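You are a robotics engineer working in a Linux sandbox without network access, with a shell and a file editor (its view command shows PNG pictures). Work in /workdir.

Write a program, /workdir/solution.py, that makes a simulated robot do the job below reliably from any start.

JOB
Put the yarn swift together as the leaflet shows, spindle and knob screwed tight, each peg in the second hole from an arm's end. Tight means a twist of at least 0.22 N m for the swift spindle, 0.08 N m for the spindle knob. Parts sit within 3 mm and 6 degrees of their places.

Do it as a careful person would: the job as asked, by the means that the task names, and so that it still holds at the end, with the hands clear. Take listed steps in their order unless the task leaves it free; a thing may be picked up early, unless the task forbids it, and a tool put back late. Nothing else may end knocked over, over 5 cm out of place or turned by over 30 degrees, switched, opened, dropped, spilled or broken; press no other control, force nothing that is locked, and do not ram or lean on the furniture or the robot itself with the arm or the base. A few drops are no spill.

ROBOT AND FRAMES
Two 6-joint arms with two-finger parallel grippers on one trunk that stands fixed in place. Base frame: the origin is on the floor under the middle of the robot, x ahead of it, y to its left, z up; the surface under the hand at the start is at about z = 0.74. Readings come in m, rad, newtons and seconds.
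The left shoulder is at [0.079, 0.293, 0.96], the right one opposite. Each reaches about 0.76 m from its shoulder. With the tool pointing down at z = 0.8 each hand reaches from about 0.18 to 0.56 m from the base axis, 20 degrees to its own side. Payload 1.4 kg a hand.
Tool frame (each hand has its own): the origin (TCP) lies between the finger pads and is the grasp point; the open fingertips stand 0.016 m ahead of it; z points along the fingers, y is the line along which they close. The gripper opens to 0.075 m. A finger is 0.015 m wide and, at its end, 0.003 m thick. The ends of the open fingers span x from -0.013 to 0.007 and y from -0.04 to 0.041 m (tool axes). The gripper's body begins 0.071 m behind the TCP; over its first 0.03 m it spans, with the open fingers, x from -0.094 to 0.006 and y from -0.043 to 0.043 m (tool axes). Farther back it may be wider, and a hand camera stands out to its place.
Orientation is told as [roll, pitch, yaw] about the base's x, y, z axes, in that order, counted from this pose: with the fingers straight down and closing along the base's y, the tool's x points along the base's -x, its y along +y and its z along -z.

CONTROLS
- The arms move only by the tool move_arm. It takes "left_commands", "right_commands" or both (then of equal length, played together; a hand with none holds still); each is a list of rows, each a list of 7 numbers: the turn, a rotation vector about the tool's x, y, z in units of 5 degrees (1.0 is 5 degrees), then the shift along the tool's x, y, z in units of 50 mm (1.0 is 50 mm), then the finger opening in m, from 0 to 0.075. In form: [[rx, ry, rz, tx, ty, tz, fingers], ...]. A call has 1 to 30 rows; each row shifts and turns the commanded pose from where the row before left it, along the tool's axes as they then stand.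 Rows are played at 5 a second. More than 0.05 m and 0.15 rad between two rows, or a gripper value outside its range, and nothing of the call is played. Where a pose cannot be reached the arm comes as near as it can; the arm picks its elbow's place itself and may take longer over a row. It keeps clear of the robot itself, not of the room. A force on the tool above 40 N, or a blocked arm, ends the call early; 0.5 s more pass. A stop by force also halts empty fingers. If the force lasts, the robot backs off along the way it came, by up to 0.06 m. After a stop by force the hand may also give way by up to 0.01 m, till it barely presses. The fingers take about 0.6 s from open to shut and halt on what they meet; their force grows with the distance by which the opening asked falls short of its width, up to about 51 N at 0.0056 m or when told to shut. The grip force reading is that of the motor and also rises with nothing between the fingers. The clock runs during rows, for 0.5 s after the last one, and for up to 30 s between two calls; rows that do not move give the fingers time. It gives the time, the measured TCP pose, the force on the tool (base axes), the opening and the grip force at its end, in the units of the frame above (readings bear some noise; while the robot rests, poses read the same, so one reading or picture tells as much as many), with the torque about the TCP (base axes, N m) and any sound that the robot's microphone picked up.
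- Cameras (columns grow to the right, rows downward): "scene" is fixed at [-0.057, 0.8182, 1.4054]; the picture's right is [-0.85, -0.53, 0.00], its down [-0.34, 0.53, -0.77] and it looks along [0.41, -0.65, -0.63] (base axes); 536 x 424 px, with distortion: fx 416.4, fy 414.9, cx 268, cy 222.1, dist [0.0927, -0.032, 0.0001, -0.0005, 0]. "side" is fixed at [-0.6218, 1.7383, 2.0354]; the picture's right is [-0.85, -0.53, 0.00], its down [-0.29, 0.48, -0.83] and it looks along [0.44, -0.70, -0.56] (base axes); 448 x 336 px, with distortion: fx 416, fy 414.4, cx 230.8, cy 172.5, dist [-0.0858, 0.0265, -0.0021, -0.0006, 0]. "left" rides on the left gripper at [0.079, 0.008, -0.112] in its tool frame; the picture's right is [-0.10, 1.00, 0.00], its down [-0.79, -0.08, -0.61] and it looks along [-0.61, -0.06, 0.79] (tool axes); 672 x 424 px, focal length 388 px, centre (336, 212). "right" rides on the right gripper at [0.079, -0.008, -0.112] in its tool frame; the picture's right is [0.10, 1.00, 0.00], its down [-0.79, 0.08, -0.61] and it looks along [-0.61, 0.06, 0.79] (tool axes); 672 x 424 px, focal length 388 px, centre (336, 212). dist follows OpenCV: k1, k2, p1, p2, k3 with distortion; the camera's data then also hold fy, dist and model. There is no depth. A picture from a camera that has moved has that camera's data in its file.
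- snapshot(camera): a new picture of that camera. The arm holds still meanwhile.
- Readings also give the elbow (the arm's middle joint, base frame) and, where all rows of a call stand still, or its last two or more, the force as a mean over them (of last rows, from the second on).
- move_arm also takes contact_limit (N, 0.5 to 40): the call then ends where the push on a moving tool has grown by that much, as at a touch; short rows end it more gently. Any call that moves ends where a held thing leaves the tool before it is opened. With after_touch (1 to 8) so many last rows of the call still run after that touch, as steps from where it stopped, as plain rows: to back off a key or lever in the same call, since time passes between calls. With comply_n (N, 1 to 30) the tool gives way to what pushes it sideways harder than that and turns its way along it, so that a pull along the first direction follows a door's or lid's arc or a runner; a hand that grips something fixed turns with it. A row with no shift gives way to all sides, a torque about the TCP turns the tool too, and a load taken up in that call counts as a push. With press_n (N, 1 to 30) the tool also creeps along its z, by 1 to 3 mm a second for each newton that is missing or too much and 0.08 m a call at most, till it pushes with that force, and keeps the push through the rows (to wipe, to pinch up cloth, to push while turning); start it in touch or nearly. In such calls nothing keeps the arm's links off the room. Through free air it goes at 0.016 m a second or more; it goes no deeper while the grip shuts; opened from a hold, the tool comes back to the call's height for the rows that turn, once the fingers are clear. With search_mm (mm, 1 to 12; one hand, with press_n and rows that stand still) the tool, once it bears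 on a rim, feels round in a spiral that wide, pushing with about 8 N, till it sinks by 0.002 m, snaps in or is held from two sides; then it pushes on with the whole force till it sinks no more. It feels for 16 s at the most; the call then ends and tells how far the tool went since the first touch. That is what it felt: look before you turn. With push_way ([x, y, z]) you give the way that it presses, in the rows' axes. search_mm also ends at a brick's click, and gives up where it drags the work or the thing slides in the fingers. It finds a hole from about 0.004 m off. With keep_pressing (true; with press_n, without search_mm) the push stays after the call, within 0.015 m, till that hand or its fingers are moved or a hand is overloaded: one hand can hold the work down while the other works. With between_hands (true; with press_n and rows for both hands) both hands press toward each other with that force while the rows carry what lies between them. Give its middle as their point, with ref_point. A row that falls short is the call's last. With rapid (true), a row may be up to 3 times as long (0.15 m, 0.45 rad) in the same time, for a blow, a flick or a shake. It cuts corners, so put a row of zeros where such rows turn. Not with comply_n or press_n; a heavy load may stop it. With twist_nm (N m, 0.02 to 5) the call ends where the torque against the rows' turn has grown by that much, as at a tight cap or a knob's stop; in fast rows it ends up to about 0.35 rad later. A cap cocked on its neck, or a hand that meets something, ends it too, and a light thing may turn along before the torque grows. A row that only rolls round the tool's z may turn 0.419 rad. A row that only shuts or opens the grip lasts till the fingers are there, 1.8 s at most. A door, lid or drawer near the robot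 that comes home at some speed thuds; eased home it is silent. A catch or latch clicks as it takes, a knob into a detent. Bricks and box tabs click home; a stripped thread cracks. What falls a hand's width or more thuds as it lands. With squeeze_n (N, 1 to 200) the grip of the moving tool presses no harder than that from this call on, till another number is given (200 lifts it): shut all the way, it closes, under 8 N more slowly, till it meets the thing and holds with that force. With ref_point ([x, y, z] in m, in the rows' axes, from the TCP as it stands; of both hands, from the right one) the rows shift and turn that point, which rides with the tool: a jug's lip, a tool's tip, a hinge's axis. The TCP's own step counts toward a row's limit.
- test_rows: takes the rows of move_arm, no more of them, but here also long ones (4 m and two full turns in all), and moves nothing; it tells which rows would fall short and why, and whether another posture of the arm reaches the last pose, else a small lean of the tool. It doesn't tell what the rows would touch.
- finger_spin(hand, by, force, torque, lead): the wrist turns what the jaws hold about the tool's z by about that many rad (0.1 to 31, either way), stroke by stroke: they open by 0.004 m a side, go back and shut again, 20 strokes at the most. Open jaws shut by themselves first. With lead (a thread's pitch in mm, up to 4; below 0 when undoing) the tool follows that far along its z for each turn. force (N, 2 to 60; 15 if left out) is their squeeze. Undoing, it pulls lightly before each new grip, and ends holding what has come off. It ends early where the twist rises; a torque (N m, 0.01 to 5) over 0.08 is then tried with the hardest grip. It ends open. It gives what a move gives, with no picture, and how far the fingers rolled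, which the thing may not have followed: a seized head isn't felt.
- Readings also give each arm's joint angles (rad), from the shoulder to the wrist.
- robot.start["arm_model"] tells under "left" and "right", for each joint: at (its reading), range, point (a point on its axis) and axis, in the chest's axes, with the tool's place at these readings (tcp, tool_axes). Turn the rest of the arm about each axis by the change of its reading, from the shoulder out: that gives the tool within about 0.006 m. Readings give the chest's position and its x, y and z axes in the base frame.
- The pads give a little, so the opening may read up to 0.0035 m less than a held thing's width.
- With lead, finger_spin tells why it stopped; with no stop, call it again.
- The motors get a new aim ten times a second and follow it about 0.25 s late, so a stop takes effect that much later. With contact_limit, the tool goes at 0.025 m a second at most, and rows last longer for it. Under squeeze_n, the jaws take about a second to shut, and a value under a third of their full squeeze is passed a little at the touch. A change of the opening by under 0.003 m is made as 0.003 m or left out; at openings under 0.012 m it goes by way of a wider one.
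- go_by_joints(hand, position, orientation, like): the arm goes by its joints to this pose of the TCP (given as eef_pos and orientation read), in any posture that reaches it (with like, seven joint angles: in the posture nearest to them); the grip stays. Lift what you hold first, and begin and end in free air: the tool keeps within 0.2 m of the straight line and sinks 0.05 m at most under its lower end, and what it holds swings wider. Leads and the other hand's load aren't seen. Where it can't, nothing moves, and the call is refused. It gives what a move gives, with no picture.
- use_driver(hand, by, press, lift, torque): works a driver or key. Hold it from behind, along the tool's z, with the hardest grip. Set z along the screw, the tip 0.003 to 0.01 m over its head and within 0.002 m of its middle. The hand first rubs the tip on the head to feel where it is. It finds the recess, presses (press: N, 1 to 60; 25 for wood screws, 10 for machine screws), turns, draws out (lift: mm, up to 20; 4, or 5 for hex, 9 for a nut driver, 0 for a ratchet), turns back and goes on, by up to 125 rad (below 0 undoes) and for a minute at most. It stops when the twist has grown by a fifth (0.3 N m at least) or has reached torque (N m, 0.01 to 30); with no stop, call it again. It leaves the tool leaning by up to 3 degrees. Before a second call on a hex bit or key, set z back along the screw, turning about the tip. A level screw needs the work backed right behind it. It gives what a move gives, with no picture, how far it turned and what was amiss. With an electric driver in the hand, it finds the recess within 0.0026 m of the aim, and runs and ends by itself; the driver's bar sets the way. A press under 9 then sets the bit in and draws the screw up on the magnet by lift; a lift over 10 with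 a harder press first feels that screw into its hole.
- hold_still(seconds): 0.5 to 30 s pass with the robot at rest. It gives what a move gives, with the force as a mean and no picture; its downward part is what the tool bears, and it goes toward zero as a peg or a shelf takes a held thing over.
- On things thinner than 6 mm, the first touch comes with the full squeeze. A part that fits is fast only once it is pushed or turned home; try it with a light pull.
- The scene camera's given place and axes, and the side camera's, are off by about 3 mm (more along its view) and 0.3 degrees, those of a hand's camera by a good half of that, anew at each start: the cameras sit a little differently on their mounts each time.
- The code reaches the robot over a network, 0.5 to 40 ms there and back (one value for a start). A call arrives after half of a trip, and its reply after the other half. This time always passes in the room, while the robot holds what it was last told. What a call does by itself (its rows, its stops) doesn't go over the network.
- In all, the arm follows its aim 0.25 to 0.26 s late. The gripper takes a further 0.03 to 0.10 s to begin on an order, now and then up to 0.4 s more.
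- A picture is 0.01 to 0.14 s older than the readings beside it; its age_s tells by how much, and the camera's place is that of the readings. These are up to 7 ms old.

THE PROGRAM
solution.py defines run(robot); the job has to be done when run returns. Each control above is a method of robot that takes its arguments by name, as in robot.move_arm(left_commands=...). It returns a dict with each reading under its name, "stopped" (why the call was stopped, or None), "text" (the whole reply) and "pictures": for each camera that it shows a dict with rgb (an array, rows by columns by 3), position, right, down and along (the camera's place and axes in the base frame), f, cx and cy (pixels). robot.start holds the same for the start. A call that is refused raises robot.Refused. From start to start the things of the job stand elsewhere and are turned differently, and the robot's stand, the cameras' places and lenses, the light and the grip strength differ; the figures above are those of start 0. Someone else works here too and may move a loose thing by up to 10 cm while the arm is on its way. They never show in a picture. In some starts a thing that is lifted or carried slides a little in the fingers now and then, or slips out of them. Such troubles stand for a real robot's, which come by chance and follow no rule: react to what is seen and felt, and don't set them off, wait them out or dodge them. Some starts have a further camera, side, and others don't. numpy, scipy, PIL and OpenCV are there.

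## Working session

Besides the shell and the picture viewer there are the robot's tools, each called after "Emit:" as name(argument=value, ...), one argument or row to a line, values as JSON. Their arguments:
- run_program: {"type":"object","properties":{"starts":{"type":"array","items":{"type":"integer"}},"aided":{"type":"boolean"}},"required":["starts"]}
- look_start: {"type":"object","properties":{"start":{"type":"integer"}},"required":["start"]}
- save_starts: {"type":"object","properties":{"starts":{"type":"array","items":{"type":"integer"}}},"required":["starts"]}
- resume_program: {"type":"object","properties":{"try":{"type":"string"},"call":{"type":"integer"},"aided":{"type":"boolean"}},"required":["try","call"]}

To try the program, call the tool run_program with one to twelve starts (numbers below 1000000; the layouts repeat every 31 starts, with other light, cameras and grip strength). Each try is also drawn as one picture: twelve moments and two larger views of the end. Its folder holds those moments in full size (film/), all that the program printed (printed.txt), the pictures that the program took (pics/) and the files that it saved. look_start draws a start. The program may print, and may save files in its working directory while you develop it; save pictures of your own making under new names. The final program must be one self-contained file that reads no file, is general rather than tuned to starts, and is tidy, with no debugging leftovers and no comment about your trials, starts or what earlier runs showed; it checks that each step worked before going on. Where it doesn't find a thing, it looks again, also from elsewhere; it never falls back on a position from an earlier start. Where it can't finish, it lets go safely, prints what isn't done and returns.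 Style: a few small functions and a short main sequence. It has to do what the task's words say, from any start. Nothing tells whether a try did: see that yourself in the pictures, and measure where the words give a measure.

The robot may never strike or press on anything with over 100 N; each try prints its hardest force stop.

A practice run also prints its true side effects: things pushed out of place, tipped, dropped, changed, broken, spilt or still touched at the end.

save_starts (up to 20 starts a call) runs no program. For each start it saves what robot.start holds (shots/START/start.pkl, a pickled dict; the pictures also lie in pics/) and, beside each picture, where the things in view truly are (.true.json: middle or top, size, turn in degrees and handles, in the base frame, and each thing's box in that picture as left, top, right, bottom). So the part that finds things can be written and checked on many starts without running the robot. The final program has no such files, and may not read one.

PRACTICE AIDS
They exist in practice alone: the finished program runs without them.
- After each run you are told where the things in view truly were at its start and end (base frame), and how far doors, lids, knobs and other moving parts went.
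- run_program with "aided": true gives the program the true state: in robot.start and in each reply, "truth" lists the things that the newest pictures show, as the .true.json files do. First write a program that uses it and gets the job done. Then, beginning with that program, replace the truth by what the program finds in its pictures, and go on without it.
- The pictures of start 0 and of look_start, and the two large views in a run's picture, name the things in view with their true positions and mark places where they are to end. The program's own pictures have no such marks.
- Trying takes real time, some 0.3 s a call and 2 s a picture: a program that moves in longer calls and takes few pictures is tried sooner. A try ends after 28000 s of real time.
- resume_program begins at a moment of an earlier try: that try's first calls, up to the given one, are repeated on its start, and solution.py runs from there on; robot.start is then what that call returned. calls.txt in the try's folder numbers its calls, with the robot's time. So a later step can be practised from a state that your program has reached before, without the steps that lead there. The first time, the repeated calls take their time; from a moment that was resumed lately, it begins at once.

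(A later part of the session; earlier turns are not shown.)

```bash
cd /workdir; cat src/j_fit.py; ls dev; cat dev/build.sh dev/final.sh
```

```text
# ---------------------------------------------------------------- fitting parts

class Joint(NamedTuple):
    """Where a part goes on its base."""
    base: Thing
    seat: np.ndarray
    entry: float  # how far above its seat the part begins to engage
    mouth: float = 0.0  # where on the part's axis that happens
    male: bool = False
    rest: float = 0.0  # how far above its seat it stays until it is screwed down


def height(thing, joint):
    return (inv(joint.base.T @ joint.seat) @ thing.T)[2, 3]


class Fit:
    """The held part over its seat. Places are in mm from where it begins to engage, leans in degrees, pushes in N."""

    def __init__(self, bench, hand, joint):
        self.bench, self.hand, self.thing, self.joint = bench, hand, hand.held, joint
        goal = best_variant(bench, hand, raised(joint.base.T @ joint.seat, joint.rest), joint.entry + 0.02)
        self.seat = inv(joint.base.T) @ raised(goal, -joint.rest)
        tool = goal @ inv(self.thing.local)
        ahead = unit(np.cross(tool[:3, 1], Z))
        ahead *= -1 if is_bar(self.thing) and ahead @ (tool - goal)[:3, 3] < -0.01 else 1
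        self.axes = np.column_stack([ahead, np.cross(Z, ahead), Z])

    def part(self, place, lean=(0, 0), yaw=0):
        T = moved(self.joint.base.T @ self.seat, self.axes @ place / 1000 + Z * self.joint.entry)
        return moved(T, turn=self.axes @ np.radians([-lean[1], lean[0], yaw]), about=apply(T, Z * self.joint.mouth))

    def tool(self, *where):
        return self.part(*where) @ inv(self.thing.local)

    @property
    def place(self):
        return (apply(self.thing.T, Z * self.joint.mouth) - apply(self.part((0, 0, 0)), Z * self.joint.mouth)) @ self.axes * 1000

    def play(self, *steps):
        """Each step is a place, then a lean, a push and a yaw if there are any."""
        def command(place, lean=(0, 0), push=(0, 0, 0), yaw=0):
            return self.hand.pushing(self.tool(place, lean, yaw), self.axes @ push, apply(self.part(place), Z * self.joint.mouth))
        self.hand.play([command(*step) for step in steps])

    def look(self, shaken=0.0):
        self.bench.shake(self.joint.base, shaken)
        must_see(self.bench, self.hand, self.joint.base)

    def back_off(self, *where):
        self.hand.go(raised(self.hand.T, 0.01 - self.place[2] / 1000), self.tool(*where), stride=0.012)

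    def peck(self, u, v, gain):
        """Lift the part well clear and set it down lightly. Coming down the same way each time, it errs alike, which is learnt."""
        hand, yaw = self.hand, 3 * is_bar(self.thing)
        self.play(*[[(u, v, h), (0, 0), (0, 0, 0), yaw * max(h - 6, 0) / 10] for h in (16, 16, 10, 6, 3, 0, -2)],
                  [(u, v, -1), (0, 0), (0, 0, -2)])
        error = gap(hand.T, self.tool((u, v, self.place[2])))
        P('>> peck', self.thing.name, np.round([u, v], 1), self.place.round(1), np.degrees(error[3:] @ self.axes).round(1))  #D
        hand.lag = np.clip(hand.lag + gain * error * [1, 1, 0, 0.5, 0.5, 1], -MOST_LAG, MOST_LAG)

    def feel(self):
        """Touch down beside the hole. The height found there also corrects the range, which the camera judges poorly."""
        self.peck(0, 6, 0.8)
        self.look(0.5)
        thing, error = self.thing, self.place[2] / 1000
        P('>> feel', self.place.round(1))  #D
        if abs(error) < 0.006:
            self.bench.belief.loosen(thing, [np.r_[unit(thing.local[:3, 3] - self.hand.camera.local[:3, 3]) * error, 0, 0, 0]])
            self.bench.belief.observe(thing, self.joint.base, raised(thing.T, -error), np.diag([0, 0, 0.0003 ** -2, 0, 0, 0]))

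    def push_home(self):
        """Press the engaged part down, rocking it a little. True if it gets near its seat."""
        depth = (self.joint.rest - self.joint.entry) * 1000
        for push in (3, 5):
            heights = np.linspace(self.place[2], depth, int(abs(depth - self.place[2]) / 4) + 2)
            self.play(*[[(0, 0, h), (np.cos(2 * k), np.sin(2 * k)), (0, 0, -0.7)] for k, h in enumerate(heights)],
                      [(0, 0, depth), (0, 0), (0, 0, -push)], [(0, 0, depth)])
            self.look(1)
            P('>> home', self.place.round(1), round(depth, 1))  #D
            if self.place[2] < depth + 2.5:
                return True
        return self.place[2] < -8


def cross_lap(bench, hand, joint):
    """Lay the held foot into the other's notch: tilted, so that first one pair of walls and then the other find each other."""
    fit = Fit(bench, hand, joint)
    travel(bench, hand, fit.tool((4, -26, 17), (7, 0)))
    for attempt in range(4):
        fit.look(2 * (attempt > 0))
        hand.trim()
        hand.go(fit.tool((4, -12, 8), (7, 0)))
        fit.look()
        hand.trim()
        fit.play([(4, -12, 3), (7, 0)], [(4, -12, -2.5), (7, 0)], [(2, -12, -2.5), (7, 0)], [(0, -12, -2.5), (7, 0), (-1, 0, 0)],
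                 [(0, -12, -5), (4, 3), (-1, 0, -0.5)], [(0, -12, -8), (1, 6), (-1, 0, -1)], [(0, -11, -11), (0, 10), (-0.5, 0, -1)],
                 [(0, -10, -12), (0, 11), (0, 0, -1)])
        P('>> lap1', fit.place.round(1))  #D
        if fit.place[2] < -5:
            fit.play([(0, -5, -13), (0, 11), (0, 0.7, -1)], [(0, 0, -14), (0, 11), (0, 1.4, -1)], [(0, 0, -14.5), (0, 11), (0, 2, -1)],
                     [(0, 0, -16), (0, 7), (0, 2, -1.5)], [(0, 0, -17), (0, 3), (0, 2, -2)], [(0, 0, -19), (0, 0), (0, 1.5, -3)],
                     [(0, 0, -21), (0, 0), (0, 0, -5)], [(0, 0, -21), (0, 0), (0, 0, -1)])
            fit.look(3)
            P('>> lap2', fit.place.round(1))  #D
            if height(fit.thing, joint) < 0.003:
                return
        fit.back_off((4, -26, 17), (7, 0))
    raise Trouble("the feet do not go into each other")


def plug(bench, hand, joint):
    """Put the held part's tenon into its hole, or its hole on the pin. Each try goes where the hole is then likeliest to be."""
    fit, view = Fit(bench, hand, joint), (0, -25 * (not joint.male), 16)
    spots = np.dstack(np.meshgrid(*[np.arange(-20, 21) / 4] * 2, indexing="ij"))
    chance = (1 + ((spots / [2, 1.4]) ** 2).sum(2)) ** -3
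    travel(bench, hand, fit.tool(view))
    for _ in range(3):
        fit.look()
        hand.trim()
        hand.go(fit.tool((0, 0, 12)), fit.tool((0, 0, 7)))
        fit.look()
        hand.trim()
        fit.feel()
        for _ in range(10):
            fit.peck(*spots[np.unravel_index(cv2.GaussianBlur(chance, (0, 0), 3).argmax(), chance.shape)], 0.5)
            missed = fit.place[:2]
            fit.look(0.5)
            P('>>   then', fit.place.round(1))  #D
            if fit.place[2] < -min(3, 500 * (joint.entry - joint.rest)) and norm(fit.place[:2]) < 5:
                if fit.push_home():
                    return
                fit.back_off((0, 0, 12))
            else:
                chance *= 1 - 0.7 * np.exp(-((spots - (missed + fit.place[:2]) / 2) ** 2).sum(2))
        fit.back_off(view)
    raise Trouble(f"the {fit.thing.name} does not go in")


# ---------------------------------------------------------------- screwing

LEAD = 0.00125 / (2 * np.pi)


class Screwing:
    """A hand that turns a part clockwise on its thread. Angles count from where a stroke begins."""

    def __init__(self, bench, hand, thing, joint, hold):
        self.bench, self.hand, self.thing, self.joint, self.width = bench, hand, thing, joint, GRIPS[thing.name].width
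        runs = clockwise_runs(cost(hand, variants(thing, thing.T) @ hold, obstacles(bench, thing), self.width + 0.016))
        self.start, self.span = TURNS[runs.argmax()], TURNS[max(runs.max() - 1, 0)]
        self.hold = pose(R=rot(Z * self.start)) @ hold

    @property
    def angle(self):
        return wrap(heading((self.thing.T @ self.hold)[:3, 1]) - heading(self.hand.T[:3, 1]) - 2) + 2

    def path(self, end, press):
        poses = [self.thing.T @ pose(R=rot(-Z * angle)) @ self.hold
                 for angle in np.linspace(self.angle, end, int(abs(end - self.angle) / 0.39) + 2)]
        return [self.hand.pushing(T, -Z * press, self.thing.p) for T in poses]

    def turn(self, end, press):
        """Turn on to that angle while pressing down. Gives the twist that is left at the end."""
        hand, thing, start = self.hand, self.thing, self.angle
        hand.lag = np.zeros(6)
        hand.play(self.path(end, press)[not hand.grip:], grip=0.0 if hand.grip else None, rapid=True)
        if abs(hand.opening - self.width) > 0.004:
            raise Trouble(f"the fingers have lost the {thing.name}")
        thing.local = raised(thing.local, -np.clip(LEAD * (self.angle - start), 0, max(height(thing, self.joint), 0)))
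        return hand.reply[hand.name + "_ft_torque"][2]

    def release(self):
        self.hand.play(self.path(self.angle, 0)[1:])
        self.bench.belief.loosen(self.thing.chain[-1], SLIDE * [1, 1, 1, 1, 1, 3])
        self.bench.belief.loosen(self.thing, [0.0001, 0.0001, 0.0002, 0.002, 0.002, 0])

    def back(self):
        """Let go, turn back to where the strokes begin, and look."""
        self.release()
        self.hand.play(self.path(0, 0)[1:], grip=self.width + 0.014, rapid=True)
        must_see(self.bench, self.hand, self.thing)
        NOTE(self.bench, 'turned', self.thing, self.joint.base.T @ self.joint.seat)  #D

    def tighten(self, torque):
        """Long strokes bring the part near its seat. Then it is felt for; pressing keeps the feet from turning along."""
        resisted, aim = 0, self.angle
        for _ in range(200):
            if aim > self.span - 0.01 + 0.2 * (resisted > 0):
                self.back()
                aim = 0
            step = 0.04 if resisted else np.clip((height(self.thing, self.joint) - 0.0019) / LEAD, 0.14, max(self.span - aim, 0.14))
            aim += step
            twist = self.turn(aim, min(4 + 4 * resisted, 14) if self.joint.male else 3)
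            P('>> twist', round(aim, 2), round(self.angle, 2), twist, '%.1f' % (height(self.thing, self.joint) * 1000), self.hand.force, self.hand.arm.read[2, 3])  #D
            if resisted and twist > torque * (1 if resisted < 6 else 0.75):
                return
            resisted = (resisted + 1) * (twist > 0.12)
        raise Trouble(f"the {self.thing.name} does not get tight")


def screw(bench, thing, joint, torque):
    """Screw a part that sits on its thread till it resists with that torque."""
    locate(bench, thing.chain[-1])
    ways = [Way(0, pitch, 0, GRIPS[thing.name].width) for pitch in (0, 0.15)]
    options = [(Screwing(bench, hand, thing, joint, inv(thing.T) @ grasp(thing, way)), way) for way in ways for hand in bench.hands]
    screwing, way = max(options, key=lambda option: option[0].span - option[1].pitch)
    hand = screwing.hand
    P('>> screw', hand.name, way.pitch, screwing.span)  #D
    reach_for(bench, hand, thing, way._replace(yaw=screwing.start))
    screwing.tighten(torque)
    screwing.release()
    hand.fingers(way.opening)
    withdraw(bench, hand)
    NOTE(bench, 'tight', thing, joint.base.T @ joint.seat)  #D
    if abs(height(thing, joint)) > 0.003:
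        raise Trouble(f"the {thing.name} is tight, but not on its seat")
    bench.belief.put(thing, joint.seat, RATTLE * [1, 1, 1, 1, 1, 0], joint.base)


def seat(bench, hand, joint):
    """The held part is on its base: it rides on that from now on."""
    thing, hand.held = hand.held, None
    local, above = inv(joint.base.T) @ thing.T, max(height(thing, joint) - joint.rest, 0)
    T = min(variants(thing, joint.seat), key=lambda T: norm(gap(T, local)[3:])) if is_bar(thing) else joint.seat
    spins = thing.name == "lower arm"
    spread = [0.0003, 0.0003, 0.0015 + above / 2, 0.01, 0.01, 0.03 if spins else 0.005 * is_bar(thing)]
    bench.belief.put(thing, moved(T, Z * (joint.rest + above / 3), Z * gap(T, local)[5] * spins), spread, joint.base)


def mount(bench, thing, joint, fit=plug):
    """Fetch a part, fit it, and see that it sits."""
    locate(bench, joint.base.chain[-1])
    bench.site = bench.parts["lower foot"].T
    hand = fetch(bench, thing, joint.base.T @ raised(joint.seat, joint.rest), joint.entry + 0.02)
    fit(bench, hand, joint)
    seat(bench, hand, joint)
    if thing.name == "knob":
        screwing = Screwing(bench, hand, thing, joint, inv(thing.T) @ hand.T)
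        screwing.turn(screwing.span, 3)
        screwing.release()
    hand.fingers(hand.opening + 0.014)
    seen = withdraw(bench, hand)
    if not seen.get(thing):
        seen = look_at(bench, thing.p)
    NOTE(bench, 'left', thing, joint.base.T @ joint.seat)  #D
    if seen.get(thing) is False:
        bench.forget(thing)
    if thing not in bench.things or height(thing, joint) > joint.rest + 0.003:
        raise Trouble(f"the {thing.name} does not sit as it should")


# ---------------------------------------------------------------- the arms and their pegs

def turn_arms(bench, angle):
    """Swing the mounted arms round by that angle, guiding one of them between the half-open fingers."""
    lower, spindle = bench.parts["lower arm"], bench.parts["spindle"]
    goal = heading(lower.local[:3, 0]) + angle
    for _ in range(5):
        angle = wrap(goal - heading(lower.local[:3, 0]))
        if abs(angle) < 0.04:
            return
        turns = np.linspace(0, angle, int(abs(angle) / 0.1) + 2)
        fixed, best = obstacles(bench, *[thing for thing in bench.things if lower in thing.chain]), (-np.inf,)
        for arm in (lower, bench.parts["upper arm"]):
            for value, hand, way in pickups(bench.hands, arm, obstacles(bench, arm)):
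                if abs(way.offset) > 0.06 and not way.lean:
                    poses = np.array([moved(grasp(arm, way), turn=Z * turn, about=spindle.p) for turn in turns])
                    count = np.argmin(np.r_[cost(hand, poses, fixed, way.opening) < 3, False])
                    best = max(best, (12 * count / len(turns) - value, count, arm, hand, way), key=lambda option: option[0])
        if np.isinf(best[0]) or best[1] < 2:
            break
        _, count, arm, hand, way = best
        P('>> turn', round(angle, 2), round(turns[count - 1], 2), arm.name, hand.name, np.round(way, 2))  #D
        reach_for(bench, hand, arm, way)
        hand.fingers(way.width + 0.003)
        start, local = grasp(arm, way), lower.local
        hand.go(*[moved(start, turn=Z * turn, about=spindle.p) for turn in turns[1:count]])
        lower.local = moved(local, turn=Z * gap(start, hand.T)[5])
        bench.shake(lower, 2)
        hand.fingers(way.opening)
        withdraw(bench, hand)
        NOTE(bench, 'turned', lower, bench.parts['upper foot'].T)  #D
    raise Trouble("the arms can't be turned")


def set_peg(bench, holes):
    """Put one more peg in. If the free holes are hard to reach, first turn the arms."""
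    lower, spindle = bench.parts["lower arm"], bench.parts["spindle"]
    free = [hole for hole in holes if not any(peg.carrier is hole.base and norm(peg.p - apply(hole.base.T, hole.seat[:3, 3])) < 0.02
                                              for peg in bench.pegs)]
    pegs = [hand.held for hand in bench.hands if hand.held] or [peg for peg in bench.pegs if lower not in peg.chain]
    for peg in pegs:
        locate(bench, peg.chain[-1] if peg.chain[-1] in bench.lost else peg)
    plans, local = [], lower.local
    options = {peg: pickups(bench.hands, peg, obstacles(bench, peg)) for peg in pegs}
    for angle, extra in ((0, 0), (np.pi, 2.5), (np.pi / 2, 3.5), (-np.pi / 2, 3.5), (0.8, 4), (-0.8, 4)):
        lower.local = moved(local, turn=Z * angle)
        for peg in pegs if not plans or min(plans)[0] > extra + 2 else ():
            relief = obstacles(bench, peg)
            for hole in free:
                if peg.carrier in bench.hands:
                    total = delivery(peg.carrier, peg, inv(peg.local), hole.base.T @ hole.seat, 0.03, relief).min() + 99 * bool(angle)
                else:
                    total = plan_move(options[peg], peg, hole.base.T @ hole.seat, 0.03, relief)[0]
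                plans.append((min(total, 99) + extra, len(plans), angle, peg, hole))
    lower.local = local
    _, _, angle, peg, hole = min(plans)
    P('>> peg', round(min(plans)[0], 1), angle)  #D
    turn_arms(bench, angle)
    mount(bench, peg, hole)


def square_up(bench):
    """Bring the arms over the feet, as the leaflet shows them, and look at the whole swift."""
    lower = bench.parts["lower arm"]
    for _ in range(3):
        seen = look_at(bench, lower.p)
        angle = wrap(heading(bench.parts["upper foot"].T[:3, 0]) - heading(lower.T[:3, 0]), np.pi)
        P('>> square', round(angle, 3), {t.name: s for t, s in seen.items()})  #D
        if abs(angle) < 0.05:
            return
        turn_arms(bench, angle)
    raise Trouble("the arms are not over the feet")
__pycache__
base0.py
build.sh
dettest.py
dv.py
ed.py
fake.py
fakes.sh
final.sh
hooks.py
kin.py
lay.py
layouts.pkl
lg.sh
lk.sh
mont.py
multi.sh
pk.py
plantest.py
pp.py
replay.py
resid.py
show.sh
sm.sh
st.py
t_det.py
t_pick.py
tr.sh
x.sh
#!/bin/bash
# usage: dev/build.sh files... : dev build of solution.py
cd /workdir; cat src/[a-y]_*.py dev/dv.py dev/hooks.py "$@" > solution.py; python3 -m py_compile solution.py
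#!/bin/bash
# the self-contained build of solution.py
cd /workdir; cat src/[a-y]_*.py | grep -v '#D$' | cat -s | python3 -c "
import sys,re
s=sys.stdin.read()
s=re.sub(r'\n+(?=(def |class |@functools|# -----))',lambda m:'\n\n\n',s)
s=re.sub(r'(@functools.cache)\n+',r'\1\n',s)
sys.stdout.write(s)" > solution.py; python3 -m py_compile solution.py; wc solution.py
```

```bash
cd /workdir; cat src/e_vision.py; cat dev/hooks.py dev/dv.py; cat dev/ed.py
```

```text
# ---------------------------------------------------------------- pictures

BLUE, WOOD, BROWN, RED, WHITE = range(5)
STEP = 0.004
PLAN = np.dstack(np.meshgrid(np.arange(0.1, 0.86, STEP), np.arange(-0.5, 0.86, STEP), indexing="ij"))


def sample(image, pixels):
    pixels = np.asarray(pixels, np.float32)
    flat = pixels.reshape(-1, 2)
    flat = np.resize(flat, (len(flat) // 1000 + 1, 1000, 2))
    values = cv2.remap(image, flat, None, cv2.INTER_LINEAR, borderMode=cv2.BORDER_REPLICATE)
    return values.reshape((-1,) + image.shape[2:])[:pixels[..., 0].size].reshape(pixels.shape[:-1] + image.shape[2:])


def warmth(rgb):
    """Above zero for wood, below it for the blue table."""
    return (rgb[..., 0] - rgb[..., 2]) / (rgb[..., 0] + rgb[..., 2] + 12)


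def ramp(values, low, high):
    return np.clip((values - low) / (high - low), 0, 1).astype(np.float32)


def stated_pose(picture):
    axes = np.column_stack([picture[k] for k in ("right", "down", "along")])
    return pose(picture["position"], Rotation.from_matrix(axes).as_matrix())


class View:
    """A picture, freed of distortion, with its camera (x right, y down, z along)."""

    def __init__(self, picture, camera):
        self.camera = camera
        self.f = np.array([picture["f"], picture.get("fy", picture["f"])])
        self.centre = np.array([picture["cx"], picture["cy"]]) - 0.5
        rgb = np.asarray(picture["rgb"], np.float32)
        if "dist" in picture:
            K = np.array([[self.f[0], 0, self.centre[0]], [0, self.f[1], self.centre[1]], [0, 0, 1]])
            rgb = cv2.undistort(rgb, K, np.asarray(picture["dist"], float))
        self.rgb = cv2.GaussianBlur(rgb, (0, 0), 0.7)
        self.soft = cv2.GaussianBlur(rgb, (0, 0), 1.6)
        self.size = np.array(rgb.shape[1::-1])

    def project(self, points):
        local = apply(inv(self.camera.T), points)
        return local[..., :2] / np.maximum(local[..., 2:], 1e-3) * self.f + self.centre

    def shows(self, pixels, rim=4):
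        return ((pixels > rim) & (pixels < self.size - 1 - rim)).all(-1)

    def colours(self):
        """How much each pixel looks like table, light wood, dark wood, red and white, judged against the table's blue."""
        logs, blue = np.log(self.rgb + 4), warmth(self.rgb) < -0.08
        r, g, b = np.moveaxis(logs - (np.median(logs[blue], 0) if blue.any() else 5), 2, 0)
        warm, red = ramp(r - b, 0.4, 0.6), ramp(r - g, 0.7, 0.95)
        return np.dstack([ramp(r - b, 0.18, 0.08) * ramp(g, -0.9, -0.6), warm * (1 - red) * ramp(g, -0.6, -0.3),
                          warm * (1 - red) * ramp(g, -0.15, -0.4), red, ramp(r - b, 0.08, 0.16) * (1 - warm) * ramp(r, 0.1, 0.25)])

    def from_above(self, image, z):
        """The image laid on the level plane at that height, cell by cell."""
        pixels = self.project(np.dstack([PLAN, np.full(PLAN.shape[:2], z)]))
        return sample(image, pixels) * self.shows(pixels)

    def hidden(self, points, thing, margin):
        """Which of the points lie behind the thing, grown by a margin."""
        back = inv(thing.T)
        eye = apply(back, self.camera.p)
        rays = apply(back, points) - eye
        behind = np.zeros(len(points), bool)
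        near = np.flatnonzero(np.linalg.norm(np.cross(unit(rays), eye), axis=1) < thing.shape.radius + 0.003)
        for planes, _ in thing.shape.hulls if len(near) else []:
            rate = rays[near] @ planes[:, :3].T
            cut = (margin - planes[:, :3] @ eye - planes[:, 3]) / np.where(np.abs(rate) < 1e-12, 1e-12, rate)
            enter, leave = np.where(rate < 0, cut, 0).max(1), np.where(rate >= 0, cut, 1).min(1)
            behind[near] |= (enter > 0) & (enter < np.minimum(leave, 1 - (8 * margin + 0.001 if margin > 0 else 0)))
        return behind

    def edges(self, thing, others, spacing=4.0):
        """The edges of the thing that this picture should show: their rows, outward normals, and which are outline."""
        rows, T = thing.shape.edges, thing.T
        sight = unit(apply(inv(T), self.camera.p) - rows[:, :3])
        facing = np.c_[(sight * rows[:, 6:9]).sum(1), (sight * rows[:, 9:12]).sum(1)]
        hole = rows[:, 12] == HOLE
        outline = ((facing[:, 0] > 0) != (facing[:, 1] > 0)) & ~hole
        keep = outline | ((rows[:, 12] == SHARP) & (facing.min(1) > 0.1)) | (hole & (facing[:, 0] > 0.3))
        rows, outline, hole, sight = rows[keep], outline[keep], hole[keep], sight[keep]
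        corner = rows[:, 6:9] + rows[:, 9:12]
        rim = unit(np.cross(sight, rows[:, 3:6]))
        rim = np.where(outline[:, None], rim * np.sign((rim * corner).sum(1, keepdims=True)), unit(corner))
        corners = apply(T, rows[:, :3])
        rows[:, :3] += rows[:, 14:15] * (rim - corner)
        points = apply(T, rows[:, :3])
        pixels = self.project(points)
        along = self.project(points + rows[:, 3:6] @ T[:3, :3].T * rows[:, 13:14]) - pixels
        normals = unit(along) @ [[0, 1], [-1, 0]]
        outward = np.where(hole[:, None], rows[:, 9:12], corner) @ T[:3, :3].T
        normals *= np.where(((self.project(points + outward * 1e-3) - pixels) * normals).sum(1) < 0, -1, 1)[:, None]
        shown = self.shows(pixels)
        run = np.cumsum(np.linalg.norm(along, axis=1) * shown * np.where(hole, 2, 1)) // spacing
        keep = np.flatnonzero(shown & (np.diff(run, prepend=-1) > 0))
        for other in [thing] + others:
            if len(keep):
                keep = keep[~self.hidden(corners[keep], other, -0.0003 if other is thing else other.shape.margin)]
        return rows[keep], normals[keep], outline[keep]

    def probe(self, pixels, normals, outline, holes, reach):
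        """How far along its normal each model edge is from the likeliest edge in the picture, and how strong that is."""
        steps = np.arange(-reach - 3, reach + 4)
        line = pixels[:, None] + normals[:, None] * steps[:, None]
        side = (normals @ [[0, 1], [-1, 0]])[:, None] * np.where(holes, 0.5, 1.3)[:, None, None]
        rgb = sum(sample(self.rgb, line + side * k) for k in (-1, 0, 1)) / 3
        slope = (rgb[:, 4:-2] - rgb[:, 2:-4]) / 2
        to_table = np.clip((warmth(rgb[:, :-6]) - warmth(rgb[:, 6:])) / 0.2, 0, 1)
        strength = np.sqrt((slope ** 2).mean(2))
        strength = np.where(outline[:, None], 0.5 * strength + to_table * np.maximum(slope[..., 2] - slope[..., 0], 0), strength)
        strength = np.where(holes[:, None], np.maximum(slope[..., :2].mean(2), 0), strength)
        middle = strength[:, 1:-1]
        peaks = np.where((middle >= strength[:, :-2]) & (middle > strength[:, 2:]), middle, 0)
        best = (np.minimum(peaks, 40) * np.exp(-1.2 * (steps[4:-4] / reach) ** 2)).argmax(1)
        i = np.arange(len(best))
        low, top, high = strength[i, best], strength[i, best + 1], strength[i, best + 2]
        offset = steps[4:-4][best] + np.clip(0.5 * (high - low) / np.maximum(2 * top - low - high, 1e-6), -0.5, 0.5)
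        return offset, np.clip((peaks[i, best] * np.sqrt(100 / np.clip(rgb.mean((1, 2)), 30, 100)) - 2) / 8, 0, 1)

    def flow(self, thing, rows):
        """The pixels of these edge points, and how they move as the thing shifts and turns."""
        points = apply(thing.T, rows[:, :3])
        pixels = self.project(points)
        shift = np.stack([(self.project(points + axis * 1e-5) - pixels) / 1e-5 for axis in np.eye(3)], 2)
        return pixels, np.concatenate([shift, np.cross((points - thing.p)[:, None], shift)], 2)

    def search(self, thing, edges, doubt):
        """The step, within the doubt, that lays the thing's edges best on those of the picture."""
        rows, normals, outline = edges
        pixels, flow = self.flow(thing, rows)
        root = np.linalg.cholesky(doubt + 1e-12 * np.eye(6))
        J = np.einsum("pi,pik->pk", normals, flow) @ root
        worth = np.sqrt(np.einsum("pi,ij,pj->p", J, np.linalg.inv(J.T @ J + 50 * np.eye(6)), J))
        picked = np.searchsorted(np.cumsum(worth) / worth.sum(), (np.arange(120) + 0.5) / 120)
        pixels, flow, normals, outline, holes = (part[picked] for part in (pixels, flow, normals, outline, rows[:, 12] == HOLE))
        _, sizes, ways = np.linalg.svd((flow @ root).reshape(-1, 6) / np.sqrt(len(picked)), full_matrices=False)
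        counts = np.round(np.minimum(3 * sizes[:4] / 2.5, [14, 12, 5, 2])).astype(int)
        if counts[0] < 2:
            return np.zeros(6)
        grid = np.array(list(itertools.product(*[np.linspace(-3, 3, 2 * n + 1) if n > 1 else [0] for n in counts])))
        grid = grid[np.linalg.norm(grid, axis=1) < 3.3]
        steps = grid @ ways[:4] @ root.T
        places = pixels + np.einsum("pik,sk->spi", flow, steps)
        inside, outside = sample(self.soft, places - 2.5 * normals), sample(self.soft, places + 2.5 * normals)
        contrast = np.where(holes, (outside - inside).mean(2), np.abs(inside - outside).mean(2))
        score = 0.6 * np.clip(contrast / 40, 0, 1) + outline * np.clip((warmth(inside) - warmth(outside)) / 0.25, 0, 1)
        return steps[(score.mean(1) - 0.01 * (grid ** 2).sum(1)).argmax()]

    def fit(self, thing, others, doubt):
        """Where this picture shows the thing, starting from where it is believed to be."""
        trial = Thing(thing.name, thing.shape, thing.T)
        edges = self.edges(trial, others)
        if len(edges[0]) < 12:
            return None
        total = self.search(trial, edges, doubt)
        range_error = np.r_[thing.p - self.camera.p, 0, 0, 0] * 0.0007 / thing.shape.radius
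        model_error = MODEL_ERROR + np.outer(range_error, range_error)
        for reach in (8, 6, 4, 3, 3):
            trial.local = moved(thing.T, total[:3], total[3:])
            rows, normals, outline = self.edges(trial, others)
            if len(rows) < 12:
                return None
            pixels, flow = self.flow(trial, rows)
            coarse = np.hypot(1, rows[:, 15:] * self.f[0] / norm(trial.p - self.camera.p) / 1.2)
            J = np.einsum("pi,pik->pk", normals / coarse, flow)
            offset, weight = self.probe(pixels, normals * coarse, outline, rows[:, 12] == HOLE, reach)
            step = np.zeros(6)
            for scale in np.array([0.6, 0.4, 0.25, 0.2]) * reach:
                w = weight / (1 + ((offset - J @ step) / scale) ** 2) ** 2 / 1.5 ** 2
                information = J.T @ (J * w[:, None])
                cap = np.linalg.inv(np.eye(6) + information @ model_error)
                pull = cap @ (J.T @ (w * offset) + information @ total)
                information = cap @ information
                step = doubt @ np.linalg.solve(np.eye(6) + information @ doubt, pull) - total
            total = total + step
        met = (np.abs(offset - J @ step) < 1.5) & (weight > 0.25)
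        known = 4 * np.linalg.inv(doubt + LEEWAY)
        weakest = eigh(J[met].T @ J[met] + known, J.T @ J + known, eigvals_only=True)[0]
        return Sighting(moved(thing.T, total[:3], total[3:]), information, np.average(met, weights=1 + 2 * (outline | (rows[:, 12] == HOLE))), weakest, len(met))


class Sighting(NamedTuple):
    """A fitted pose, with the share of the edges that were met: in all, and in the least supported direction."""
    T: np.ndarray
    information: np.ndarray
    met: float
    weakest: float
    count: int

    @property
    def quality(self):
        return self.met + 0.5 * min(self.weakest, 0.6) - 0.3


MODEL_ERROR = np.diag(np.square([0.00015] * 3 + [0.001] * 3))
LEEWAY = np.diag(np.square([0.0015] * 3 + [0.008] * 3))
# development hooks: logging, checkpoints
LOG=open('log.txt','w')
exec(open('/workdir/dev/lay.py').read())
def P(*a): print(*a,file=LOG); LOG.flush()
class Rob:
    _is_robot=True
    def __init__(s,r,n=0): s.r=r; s.start=r.start; s.n=n; s.Refused=r.Refused; s.truth=r.start.get('truth'); s.npic=0; s.t=r.start.get('time_s',0)
    def __getattr__(s,name):
        f=getattr(s.r,name)
        def g(**kw):
            try: o=f(**kw)
            except s.Refused as e:
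                P('   REFUSED',name,e); raise
            if name!='test_rows': s.n+=1
            s.truth=o.get('truth',s.truth); s.t=o.get('time_s',s.t)
            if name=='snapshot': s.last_pic=o['pictures'][kw['camera']]; s.npic+=1; return o
            side=kw.get('hand') or ('left' if 'left_commands' in kw or 'right_commands' not in kw else 'right')
            opt={k:(round(v,3) if isinstance(v,float) else v) for k,v in kw.items() if 'commands' not in k and k!='hand'}
            extra=[l for l in o['text'].split('\n') if not l.startswith(('time_s','left_e','right_e','left_o','right_o','left_c','right_c','left_f','right_f','left_g','right_g','left_j','right_j','chest','left joints','right joints','truth'))]
            if side+'_eef_pos' in o:
                P('   #%d %.1fs'%(s.n,s.t),side[0],name if name!='move_arm' else '%dr'%len(kw[side+'_commands']),opt or '',o[side+'_eef_pos'],'F',o[side+'_contact_force'],'M',o[side+'_ft_torque'],'g %.4f %.0f'%(o[side+'_opening'],o[side+'_gripper_force']),' | '.join(extra)[:400])
            else: P('   ',name,o['text'][:400])
            return o
        return g
LOOKS=[]
_sight=Bench.sight
def sight(self,view,thing,others):
    T0=inv(view.camera.T)@thing.T; r=_sight(self,view,thing,others)
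    d=gap(view.camera.T@T0,thing.T)
    self.note=getattr(self,'note',[])+['%s%s'%(thing.name.replace('lower ','L').replace('upper ','U'),('(%.0f,%.0f,%.0f|%.1f)'%(*d[:3]*1000,np.degrees(norm(d[3:]))) if norm(d[:3])>.001 or norm(d[3:])>.01 else '') if r else {False:'!',None:'.'}[r])]
    return r
Bench.sight=sight
_look=Bench.look
def look(self,hand,*a,**k):
    self.note=[]; self.view=None; state=dumps(self); r=_look(self,hand,*a,**k)
    P(' look %d'%len(LOOKS),hand.name,' '.join(self.note))
    pic=self.robot.last_pic; cam=getattr(hand,'camera',hand)
    LOOKS.append(dict(state=state,n=self.robot.n,pic=dict(pic,rgb=None,png=cv2.imencode('.png',np.asarray(pic['rgb'],np.uint8))[1]),cam=cam.T,things=[(t.name,t.T) for t in self.things],hands=[(h.T,h.opening) for h in self.hands],truth=self.robot.truth,side=hand.name))
    with open('looks.pkl','ab') as f: pickle.dump(LOOKS[-1],f); LOOKS[-1]=None
    return r
Bench.look=look
_find=Bench.find
def find(self,view,thing):
    _find(self,view,thing)
    if thing not in self.lost: P('   found',thing.name,thing.p.round(3).tolist(),'lying' if lies(thing) else '')
Bench.find=find
def checkpoint(B,name,**extra):
    P('== checkpoint',name,'call',B.robot.n,'t %.0f'%B.robot.t)
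    open('cp_%s.pkl'%name,'wb').write(dumps((B,B.robot.n,extra)))
def restore(robot,path):
    r=Rob(robot); B,r.n,extra=loads(open(path,'rb').read(),r); return B
def versus(B,*names):
    for u in truth_things(B.robot.truth or []):
        c=[t for t in B.things if t.name==u.name or 'arm' in t.name and 'arm' in u.name]
        if c and (not names or u.name in names):
            t=min(c,key=lambda t:norm(t.p-u.p)); P('    truth',u.name,u.p.round(3).tolist(),'y%.0f est y%.0f'%(np.degrees(heading(u.T[:3,0])),np.degrees(heading(t.T[:3,0]))),'est-true',((t.p-u.p)*1000).round(1))
def NOTE(B,tag,t,T,mouth=0):
    d=gap(T@pose(Z*mouth),t.T@pose(Z*mouth)); tr=[u for u in truth_things(B.robot.truth or []) if u.name==t.name or 'arm' in t.name and 'arm' in u.name]
    u=min(tr,key=lambda u:norm(u.p-t.p)) if tr else None
    P('>>',t.name,tag,'off',(d[:3]*1000).round(1),'tilt',np.degrees(swing(T[:3,2],t.T[:3,2]))[:2].round(1),'yaw %.1f'%wrap(np.degrees(d[5]),180) if t.shape.radius>.12 else '', 'true %s y%.0f est-true %s'%(u.p.round(3).tolist(),np.degrees(heading(u.T[:3,0])),((t.p-u.p)*1000).round(1)) if u else '')
START=int(os.getcwd().split('start')[-1]) if 'start' in os.getcwd() else 0
# development helpers (exec'd after the sources)
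import pickle,sys,time,json,io,os,glob
sys.path.insert(0,'/workdir/dev')
from mont import mont
np.set_printoptions(suppress=True,linewidth=200,precision=2)
NAMES={'lower swift foot':'lower foot','upper swift foot':'upper foot','bearing ring':'ring','yarn peg':'peg','swift spindle':'spindle','spindle knob':'knob','peg block':'block'}
def shape_of(n):
    return {'lower foot':LOWER_FOOT,'upper foot':UPPER_FOOT,'ring':RING,'lower arm':LOWER_ARM,'upper arm':UPPER_ARM,'peg':PEG,'spindle':SPINDLE,'knob':KNOB,'block':BLOCK}.get(n)
def truth_things(truth):
    out=[]
    for t in truth:
        n=t['name']
        if 'size' not in t or n=='leaflet': continue
        n=NAMES.get(n) or ('upper arm' if t['tilt']>90 else 'lower arm')
        R=rot(Z*np.radians(t['yaw']))
        if n=='spindle' and t['tilt']>20: R=R@rot(Y*np.radians(t['tilt']))
        out.append(Thing(n,shape_of(n),pose(t['centre'],R)))
    return out
def draw(view,things,scale=2,gamma=1.0,spacing=4.0,only=None):
    im=(255*(np.clip(view.rgb,0,255)[:,:,::-1]/255)**gamma).astype(np.uint8)
    im=cv2.resize(im,None,fx=scale,fy=scale,interpolation=cv2.INTER_CUBIC)
    for t in only or things:
        if not len(t.shape.edges): continue
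        rows,nr,ol=view.edges(t,[o for o in things if o is not t],spacing)
        if not len(rows): continue
        px=view.project(apply(t.T,rows[:,:3])); off,w=view.probe(px,nr,ol,rows[:,12]==HOLE,4)
        for u,o,k in zip(px,off,w):
            c=(0,255,0) if abs(o)<1.5 and k>.25 else (0,0,255)
            q=(u+0.5)*scale-0.5
            cv2.circle(im,(int(round(q[0]*8)),int(round(q[1]*8))),8 if scale>1.5 else 5,c,-1,cv2.LINE_AA,3)
    return im
def Tof(read,side):
    return pose(read[side+'_eef_pos'],Rotation.from_euler('xyz',read[side+'_orientation']).as_matrix()@DOWN)
def fmt(d): return '%s mm %s deg'%((np.asarray(d[:3])*1000).round(1),np.degrees(d[3:]).round(1))
class _P(pickle.Pickler):
    def persistent_id(s,o):
        if hasattr(o,'_is_robot'): return 'robot'
        if isinstance(o,Shape) and len(o.edges)==0 and len(o.hulls)==8: return ('gripper',round(o.hulls[4][1][:,1].max()*-2000))
        if isinstance(o,(type,Shape,Thing)):
            for k,v in globals().items():
                if v is o and (k.isupper() or isinstance(o,type) and o.__module__==Shape.__module__): return k
def dumps(o):
    f=io.BytesIO(); _P(f).dump(o); return f.getvalue()
def loads(b,robot=None):
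    u=pickle.Unpickler(io.BytesIO(b)); u.persistent_load=lambda k: robot if k=='robot' else gripper(k[1]) if isinstance(k,tuple) else globals()[k]; return u.load()
def load_looks(run):
    L=[];f=open(sorted(glob.glob('/workdir/runs/%s*'%run))[0]+'/looks.pkl','rb')
    while True:
        try: L.append(pickle.load(f))
        except EOFError: return L
def scene_of(l):
    v=View(dict(l['pic'],rgb=cv2.imdecode(l['pic']['png'],1)),Thing('c',local=l['cam']))
    return v,[Thing(n,shape_of(n),T) for n,T in l['things'] if shape_of(n)]+[Thing('h',gripper(round(o*500)*2),T) for T,o in l['hands']]
def get_looks(run,idx):
    f=open(sorted(glob.glob('/workdir/runs/%s'%run)+glob.glob('/workdir/runs/%s_*'%run))[0]+'/looks.pkl','rb'); out={}
    for i in range(max(idx)+1):
        l=pickle.load(f)
        if i in idx: out[i]=l
    return [out[i] for i in idx]
def overlay(l,sc,label='',crop=None,raw=False):
    v,th=scene_of(l)
    if raw: v.rgb=cv2.imdecode(l['pic']['png'],1); th=[]
    im=draw(v,th,sc,float(os.environ.get('GAMMA',0.85)))[::-1,::-1]
    if crop: a,b,c,d=[int(int(x)*sc) for x in crop]; im=im[b:d,a:c]
    im=np.ascontiguousarray(im); cv2.putText(im,label,(3,16),0,0.55,(0,255,255),1); return im
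class _R:
    _is_robot=True
def replay(l,verbose=True):
    """re-run Bench.look on a recorded state"""
    B=loads(l['state'],_R()); h=B.hands[l['side']=='right']
    h.picture=lambda: View(dict(l['pic'],rgb=cv2.imdecode(l['pic']['png'],1)),h.camera)
    return B,h
def sub(f,a,b,n=1):
    f=f if '/' in f else [g for g in __import__('glob').glob('/workdir/src/%s_*.py'%f)][0]
    s=open(f).read(); assert s.count(a)>=1,(f,a); open(f,'w').write(s.replace(a,b) if n==0 else s.replace(a,b,n))
def between(f,a,b,new):
    f=f if '/' in f else [g for g in __import__('glob').glob('/workdir/src/%s_*.py'%f)][0]
    s=open(f).read(); i=s.index(a); j=s.index(b,i) if b else len(s); open(f,'w').write(s[:i]+new+s[j:])
```

```bash
cd /workdir; cat dev/fake.py dev/fakes.sh; cat dev/st.py dev/pp.py dev/lk.sh dev/x.sh; ls; ls runs 2>/dev/null | tail -20; df -h /workdir | tail -1
```

```text
# a kinematic stand-in: perfect motion, no pictures; for catching errors in the planning code
import sys,os,pickle,numpy as np,importlib.util,time
s=int(sys.argv[1]); d='/tmp/fake_start%d'%s; os.makedirs(d,exist_ok=True); os.chdir(d)
ns={'__name__':'sol'}; import types; m=types.ModuleType('sol'); sys.modules['sol']=m; exec(open('/workdir/solution.py').read(),m.__dict__)
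globals().update({k:v for k,v in m.__dict__.items() if not k.startswith('__')})
class Fake:
    Refused=RuntimeError
    def __init__(f):
        f.start=pickle.load(open('/workdir/shots/%d/start.pkl'%(s%31),'rb')); f.T={k:Tof(f.start,k) for k in('left','right')}; f.o={k:.075 for k in f.T}; f.t=0; f.B=None
    def reply(f):
        r=dict(stopped=None,text='',time_s=f.t)
        for k,T in f.T.items():
            r.update({k+'_eef_pos':T[:3,3].round(4).tolist(),k+'_orientation':Rotation.from_matrix(T[:3,:3]@DOWN.T).as_euler('xyz').tolist(),k+'_contact_force':[0,0,0],k+'_ft_torque':[0,0,0],k+'_opening':f.o[k],k+'_gripper_force':0,k+'_joint angles':[0]*7})
        return r
    def move_arm(f,left_commands=None,right_commands=None,**kw):
        for k,rows in(('left',left_commands),('right',right_commands)):
            for r in rows or []:
                assert norm(r[3:6])<=1.0001 and norm(np.radians(np.array(r[:3])*5))<=.1501 or kw.get('rapid') or norm(r[:2])+norm(r[3:6])<1e-9,r
                f.T[k]=f.T[k]@pose(np.array(r[3:6])*.05,rot(np.radians(np.array(r[:3])*5)))
                q=inverse(1 if k=='left' else -1,f.T[k])
                if slack(q)<0: P('UNREACHABLE',q)
                if r[6]>0: f.o[k]=r[6]
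                elif f.o[k]>0 and not f.hand(k).held: f.o[k]=next((fr.frame.f_locals['width'] for fr in __import__('inspect').stack(0) if 'width' in fr.frame.f_locals),.032)
        f.t+=.5+.2*len(left_commands or right_commands); return f.reply()
    def hand(f,k): return f.B.hands[k=='right']
    def go_by_joints(f,**kw): f.t+=.9; return f.reply()
    def finger_spin(f,**kw): f.t+=20; return f.reply()
F=Fake(); LAY=pickle.load(open('/workdir/dev/layouts.pkl','rb'))[s%31]
rng=np.random.default_rng(s); MOVES=s//31
def look(B,hand,*a,**k): F.B=B; return {t:True for t in B.things}
def survey(B):
    F.B=B; B.table[:]=(PLAN[...,0]>.2)&(PLAN[...,1]<.62)&(PLAN[...,1]>-.33)
    for n,T in LAY:
        if n!='peg': B.parts[n].local=T
    B.lost.clear()
_take=m.take
def take(B,hand,thing,way):
    global MOVES
    if MOVES and thing.name!='peg' and rng.random()<.25:
        rel=obstacles(B,thing)
        for _ in range(200):
            a=rng.uniform(0,6.3); T=moved(thing.T,np.r_[np.cos(a),np.sin(a),0]*rng.uniform(.05,.1),Z*rng.uniform(-.3,.3))
            if (lies(thing) or thing.name!='spindle') and rel.crowding(T[None],thing.shape.skin)[0]<1 and B.on_table(T[None],thing.shape.skin)[0] and min(norm(T[:2,3]-shoulder(k)[:2]) for k in (1,-1))<.6:
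                thing.local=T; MOVES-=1; raise Trouble('moved '+thing.name)
    _take(B,hand,thing,way)
def peck(fit,u,v,gain): fit.play([(u,v,16)],[(u,v,0 if v==6 else -3.5)]); F.t+=1.2+6*(v!=6)
def tighten(S,torque):
    S.turn(S.span,4); S.back(); S.turn(1,4); S.thing.local=S.joint.seat; F.t+=100
m.take=take; m.survey=survey; m.Fit.peck=peck; m.Screwing.tighten=tighten; m.Hand.pushing=lambda h,T,f,p:h.reading(T)
m.Bench.look=look; m.Bench.sight=lambda *a:True
t=time.time(); m.run(F); print(s,'robot %.0f s, cpu %.0f s'%(F.t,time.time()-t))
#!/bin/bash
cd /workdir; printf '%s\n' "$@" | OMP_NUM_THREADS=1 OPENBLAS_NUM_THREADS=1 xargs -P2 -I{} sh -c 'python3 dev/fake.py {} > /tmp/fake{}.out 2>&1'
for s in "$@"; do tail -4 /tmp/fake$s.out; grep "${PAT:-PLAN\|TROUB\|site\|UNRE}" /tmp/fake_start$s/log.txt; done
import sys,re,glob
# compact story of a run
for d in sorted(glob.glob('/workdir/runs/%s*/'%sys.argv[1]),key=lambda d:int(d[:-1].split('start')[1])):
    if len(sys.argv)>2 and not any(d.endswith('start%s/'%s) for s in sys.argv[2:]): continue
    L=0; t=0; out=[]; lasttr=None
    for l in open(d+'log.txt'):
        l=re.sub(r' +',' ',l).replace('[ ','[').replace(' ]',']').strip()
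        m=re.match(r'look (\d+)',l)
        if m: L=int(m[1]); continue
        m=re.match(r'#\d+ ([\d.]+)s',l)
        if m: t=float(m[1])
        if l.startswith('>> peck'): out.append('.')
        elif l.startswith('>> feel'): out[-1]='f'
        elif l.startswith('>> home'): out.append('H')
        elif l.startswith('>> lap1'): out.append('X')
        elif l.startswith('PLAN relay'): out.append('R')
        elif l.startswith('>> turn '): out.append('T')
        elif re.match(r'== checkpoint (survey|step)',l): out.append(' %s@%d/L%d|'%(l.split()[2].replace('step','s'),t,L))
        elif l.startswith('TROUBLE'):
            x=' '.join(l.split()[3:])[:34]
            out.append(' <L%d %s>'%(L,x if x!=lasttr else '"')); lasttr=x
        if re.search(r'heard|left the tool',l): out.append(' !!L%d %s '%(L,' '.join(re.findall(r'(?:heard|left the tool)[^|]{0,20}',l))))
    print('#',d.split('start')[1][:-1],''.join(out))
import sys,re,glob
# pecks: aim -> place after the look (and Fz)
d=glob.glob('/workdir/runs/%s/log.txt'%sys.argv[1])[0]; a,b=int(sys.argv[2]),int(sys.argv[3]); L=0; out=''; F=''
for l in open(d):
    l=re.sub(r' +',' ',l).replace('[ ','[').replace(' ]',']').strip()
    m=re.match(r'look (\d+)',l)
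    if m: L=int(m[1])
    if not a<=L<=b: continue
    m=re.match(r'#\d+ .*F \[(.*?)\]',l)
    if m: F=m[1].split(',')[2].strip()
    m=re.match(r'>> (feel|then|home) \[(.*?)\]',l)
    if m: out+=('\n' if m[1]=='feel' else '')+{'feel':'L%d feel'%L,'then':'','home':'H'}[m[1]]+'('+m[2]+')'
print(out)
#!/bin/bash
# usage: dev/lk.sh RUN_startN from to [all] : the log between two looks
cd /workdir; awk -v a=$2 -v b=$3 '/^ look/{l=$2} l>=a && l<=b' runs/$1/log.txt | if [ -z "$4" ]; then grep -v '^   #'; else cat; fi | sed 's/left_mean force[^|]*| right_mean force: [^]]*]//; s/, /,/g; s/  */ /g; s/\[ /[/g; s/ \]/]/g' | cut -c1-${W:-200}
#!/bin/bash
# usage: dev/x.sh <<'E' ... E : runs a snippet after all sources + helpers
cd /workdir; f=$(mktemp /tmp/xXXXX.py); cat src/[a-y]_*.py dev/dv.py - > $f; OMP_NUM_THREADS=1 OPENBLAS_NUM_THREADS=1 python3 $f "$@"
__pycache__
bak
dev
exp
lay0.png
lay1.png
m.png
m1.png
m2.png
pics
runs
shots
solution.py
src
src_old
start0
tools_lay.py
020_start39
020_start48
020_start8
021_start1
021_start10
021_start2
021_start3
021_start7
023_start0
023_start1
023_start10
023_start12
023_start14
023_start15
023_start17
023_start2
023_start4
023_start6
023_start7
023_start9
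/dev/vda        252G   19G   63G  23% /
```

```bash
cd /workdir; cp -r src bak/src_1520; grep -h '^   #' runs/023_start*/log.txt | sed 's/.* g [0-9.]* [0-9-]* //; s/left_mean force[^|]*| right_mean force: [^]]*]//; s/[0-9.]\+/N/g' | sort | uniq -c | sort -rn | cut -c1-260 | head -20; grep -c 'meet' runs/023_start*/log.txt | tr '\n' ' '; grep -h REFUSED runs/023_start*/log.txt | cut -c1-150 | sort | uniq -c
python3 - <<'E'
import re,glob,collections
import numpy as np
R=collections.defaultdict(list)
for d in sorted(glob.glob('/workdir/runs/023_start*/log.txt')):
    n=0
    for l in open(d):
        l=re.sub(r' +',' ',l).replace('[ ','[').replace(' ]',']').strip()
        m=re.match(r'>> peck ([a-z ]+) \[',l)
        if m: name=m[1]
        m=re.match(r'>> then \[(.*?)\]',l)
        if m: last=[float(x) for x in m[1].split()]; n+=1; first=True
        m=re.match(r'>> home \[(.*?)\] (\S+)',l)
        if m:
            h=[float(x) for x in m[1].split()]
            if h[2]<float(m[2])+2.5: R[name].append((*last[:2],*h[:2],n)); n=0
for k,v in R.items():
    v=np.array(v); print(k,len(v),'then u',np.round(v[:,0],1).tolist(),'v',np.round(v[:,1],1).tolist(),'n',v[:,4].astype(int).tolist())
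E
```

```text
   3093 
     20 left hand out of reach, approached as far as the arm can: row N (row N: the arm would meet the robot's body; short by N m and N rad)
      2 left hand out of reach, approached as far as the arm can: row N (row N: the arm is stretched; short by N m and N rad)
runs/023_start0/log.txt:2 runs/023_start1/log.txt:0 runs/023_start10/log.txt:0 runs/023_start12/log.txt:0 runs/023_start14/log.txt:18 runs/023_start15/log.txt:0 runs/023_start17/log.txt:0 runs/023_start2/log.txt:0 runs/023_start4/log.txt:0 runs/023_start6/log.txt:0 runs/023_start7/log.txt:0 runs/023_start9/log.txt:0 spindle 6 then u [-1.4, -1.6, 0.4, 0.7, 0.5, 0.2] v [-0.4, -1.3, 0.5, -0.5, -0.0, 0.4] n [3, 2, 1, 4, 6, 1]
ring 7 then u [0.0, -0.3, -1.0, -0.3, -2.4, 0.2, 0.4] v [-0.6, -0.4, 0.4, -0.2, 0.5, -0.8, -0.6] n [4, 16, 43, 2, 9, 4, 12]
lower arm 7 then u [0.4, -0.0, -0.4, 0.3, -0.0, 0.1, -0.0] v [-0.3, 0.1, 0.6, 0.5, 0.7, -0.1, 0.5] n [2, 182, 2, 2, 13, 2, 94]
knob 4 then u [0.1, -0.1, -0.5, -0.7] v [0.4, 0.0, 0.1, 0.4] n [4, 4, 6, 1]
peg 14 then u [-0.3, -1.9, -1.8, -0.8, -1.7, -0.1, -1.1, -2.4, -3.2, -1.4, -0.4, -1.0, -3.0, -1.3] v [-0.3, 0.1, -0.2, -0.1, -0.4, -0.3, -0.2, -0.3, 0.2, -0.7, -0.4, -0.8, 1.0, -0.6] n [2, 1, 9, 10, 3, 7, 4, 1, 24, 14, 6, 2, 2, 3]
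upper arm 2 then u [-0.1, 0.6] v [1.1, 0.5] n [28, 31]
```

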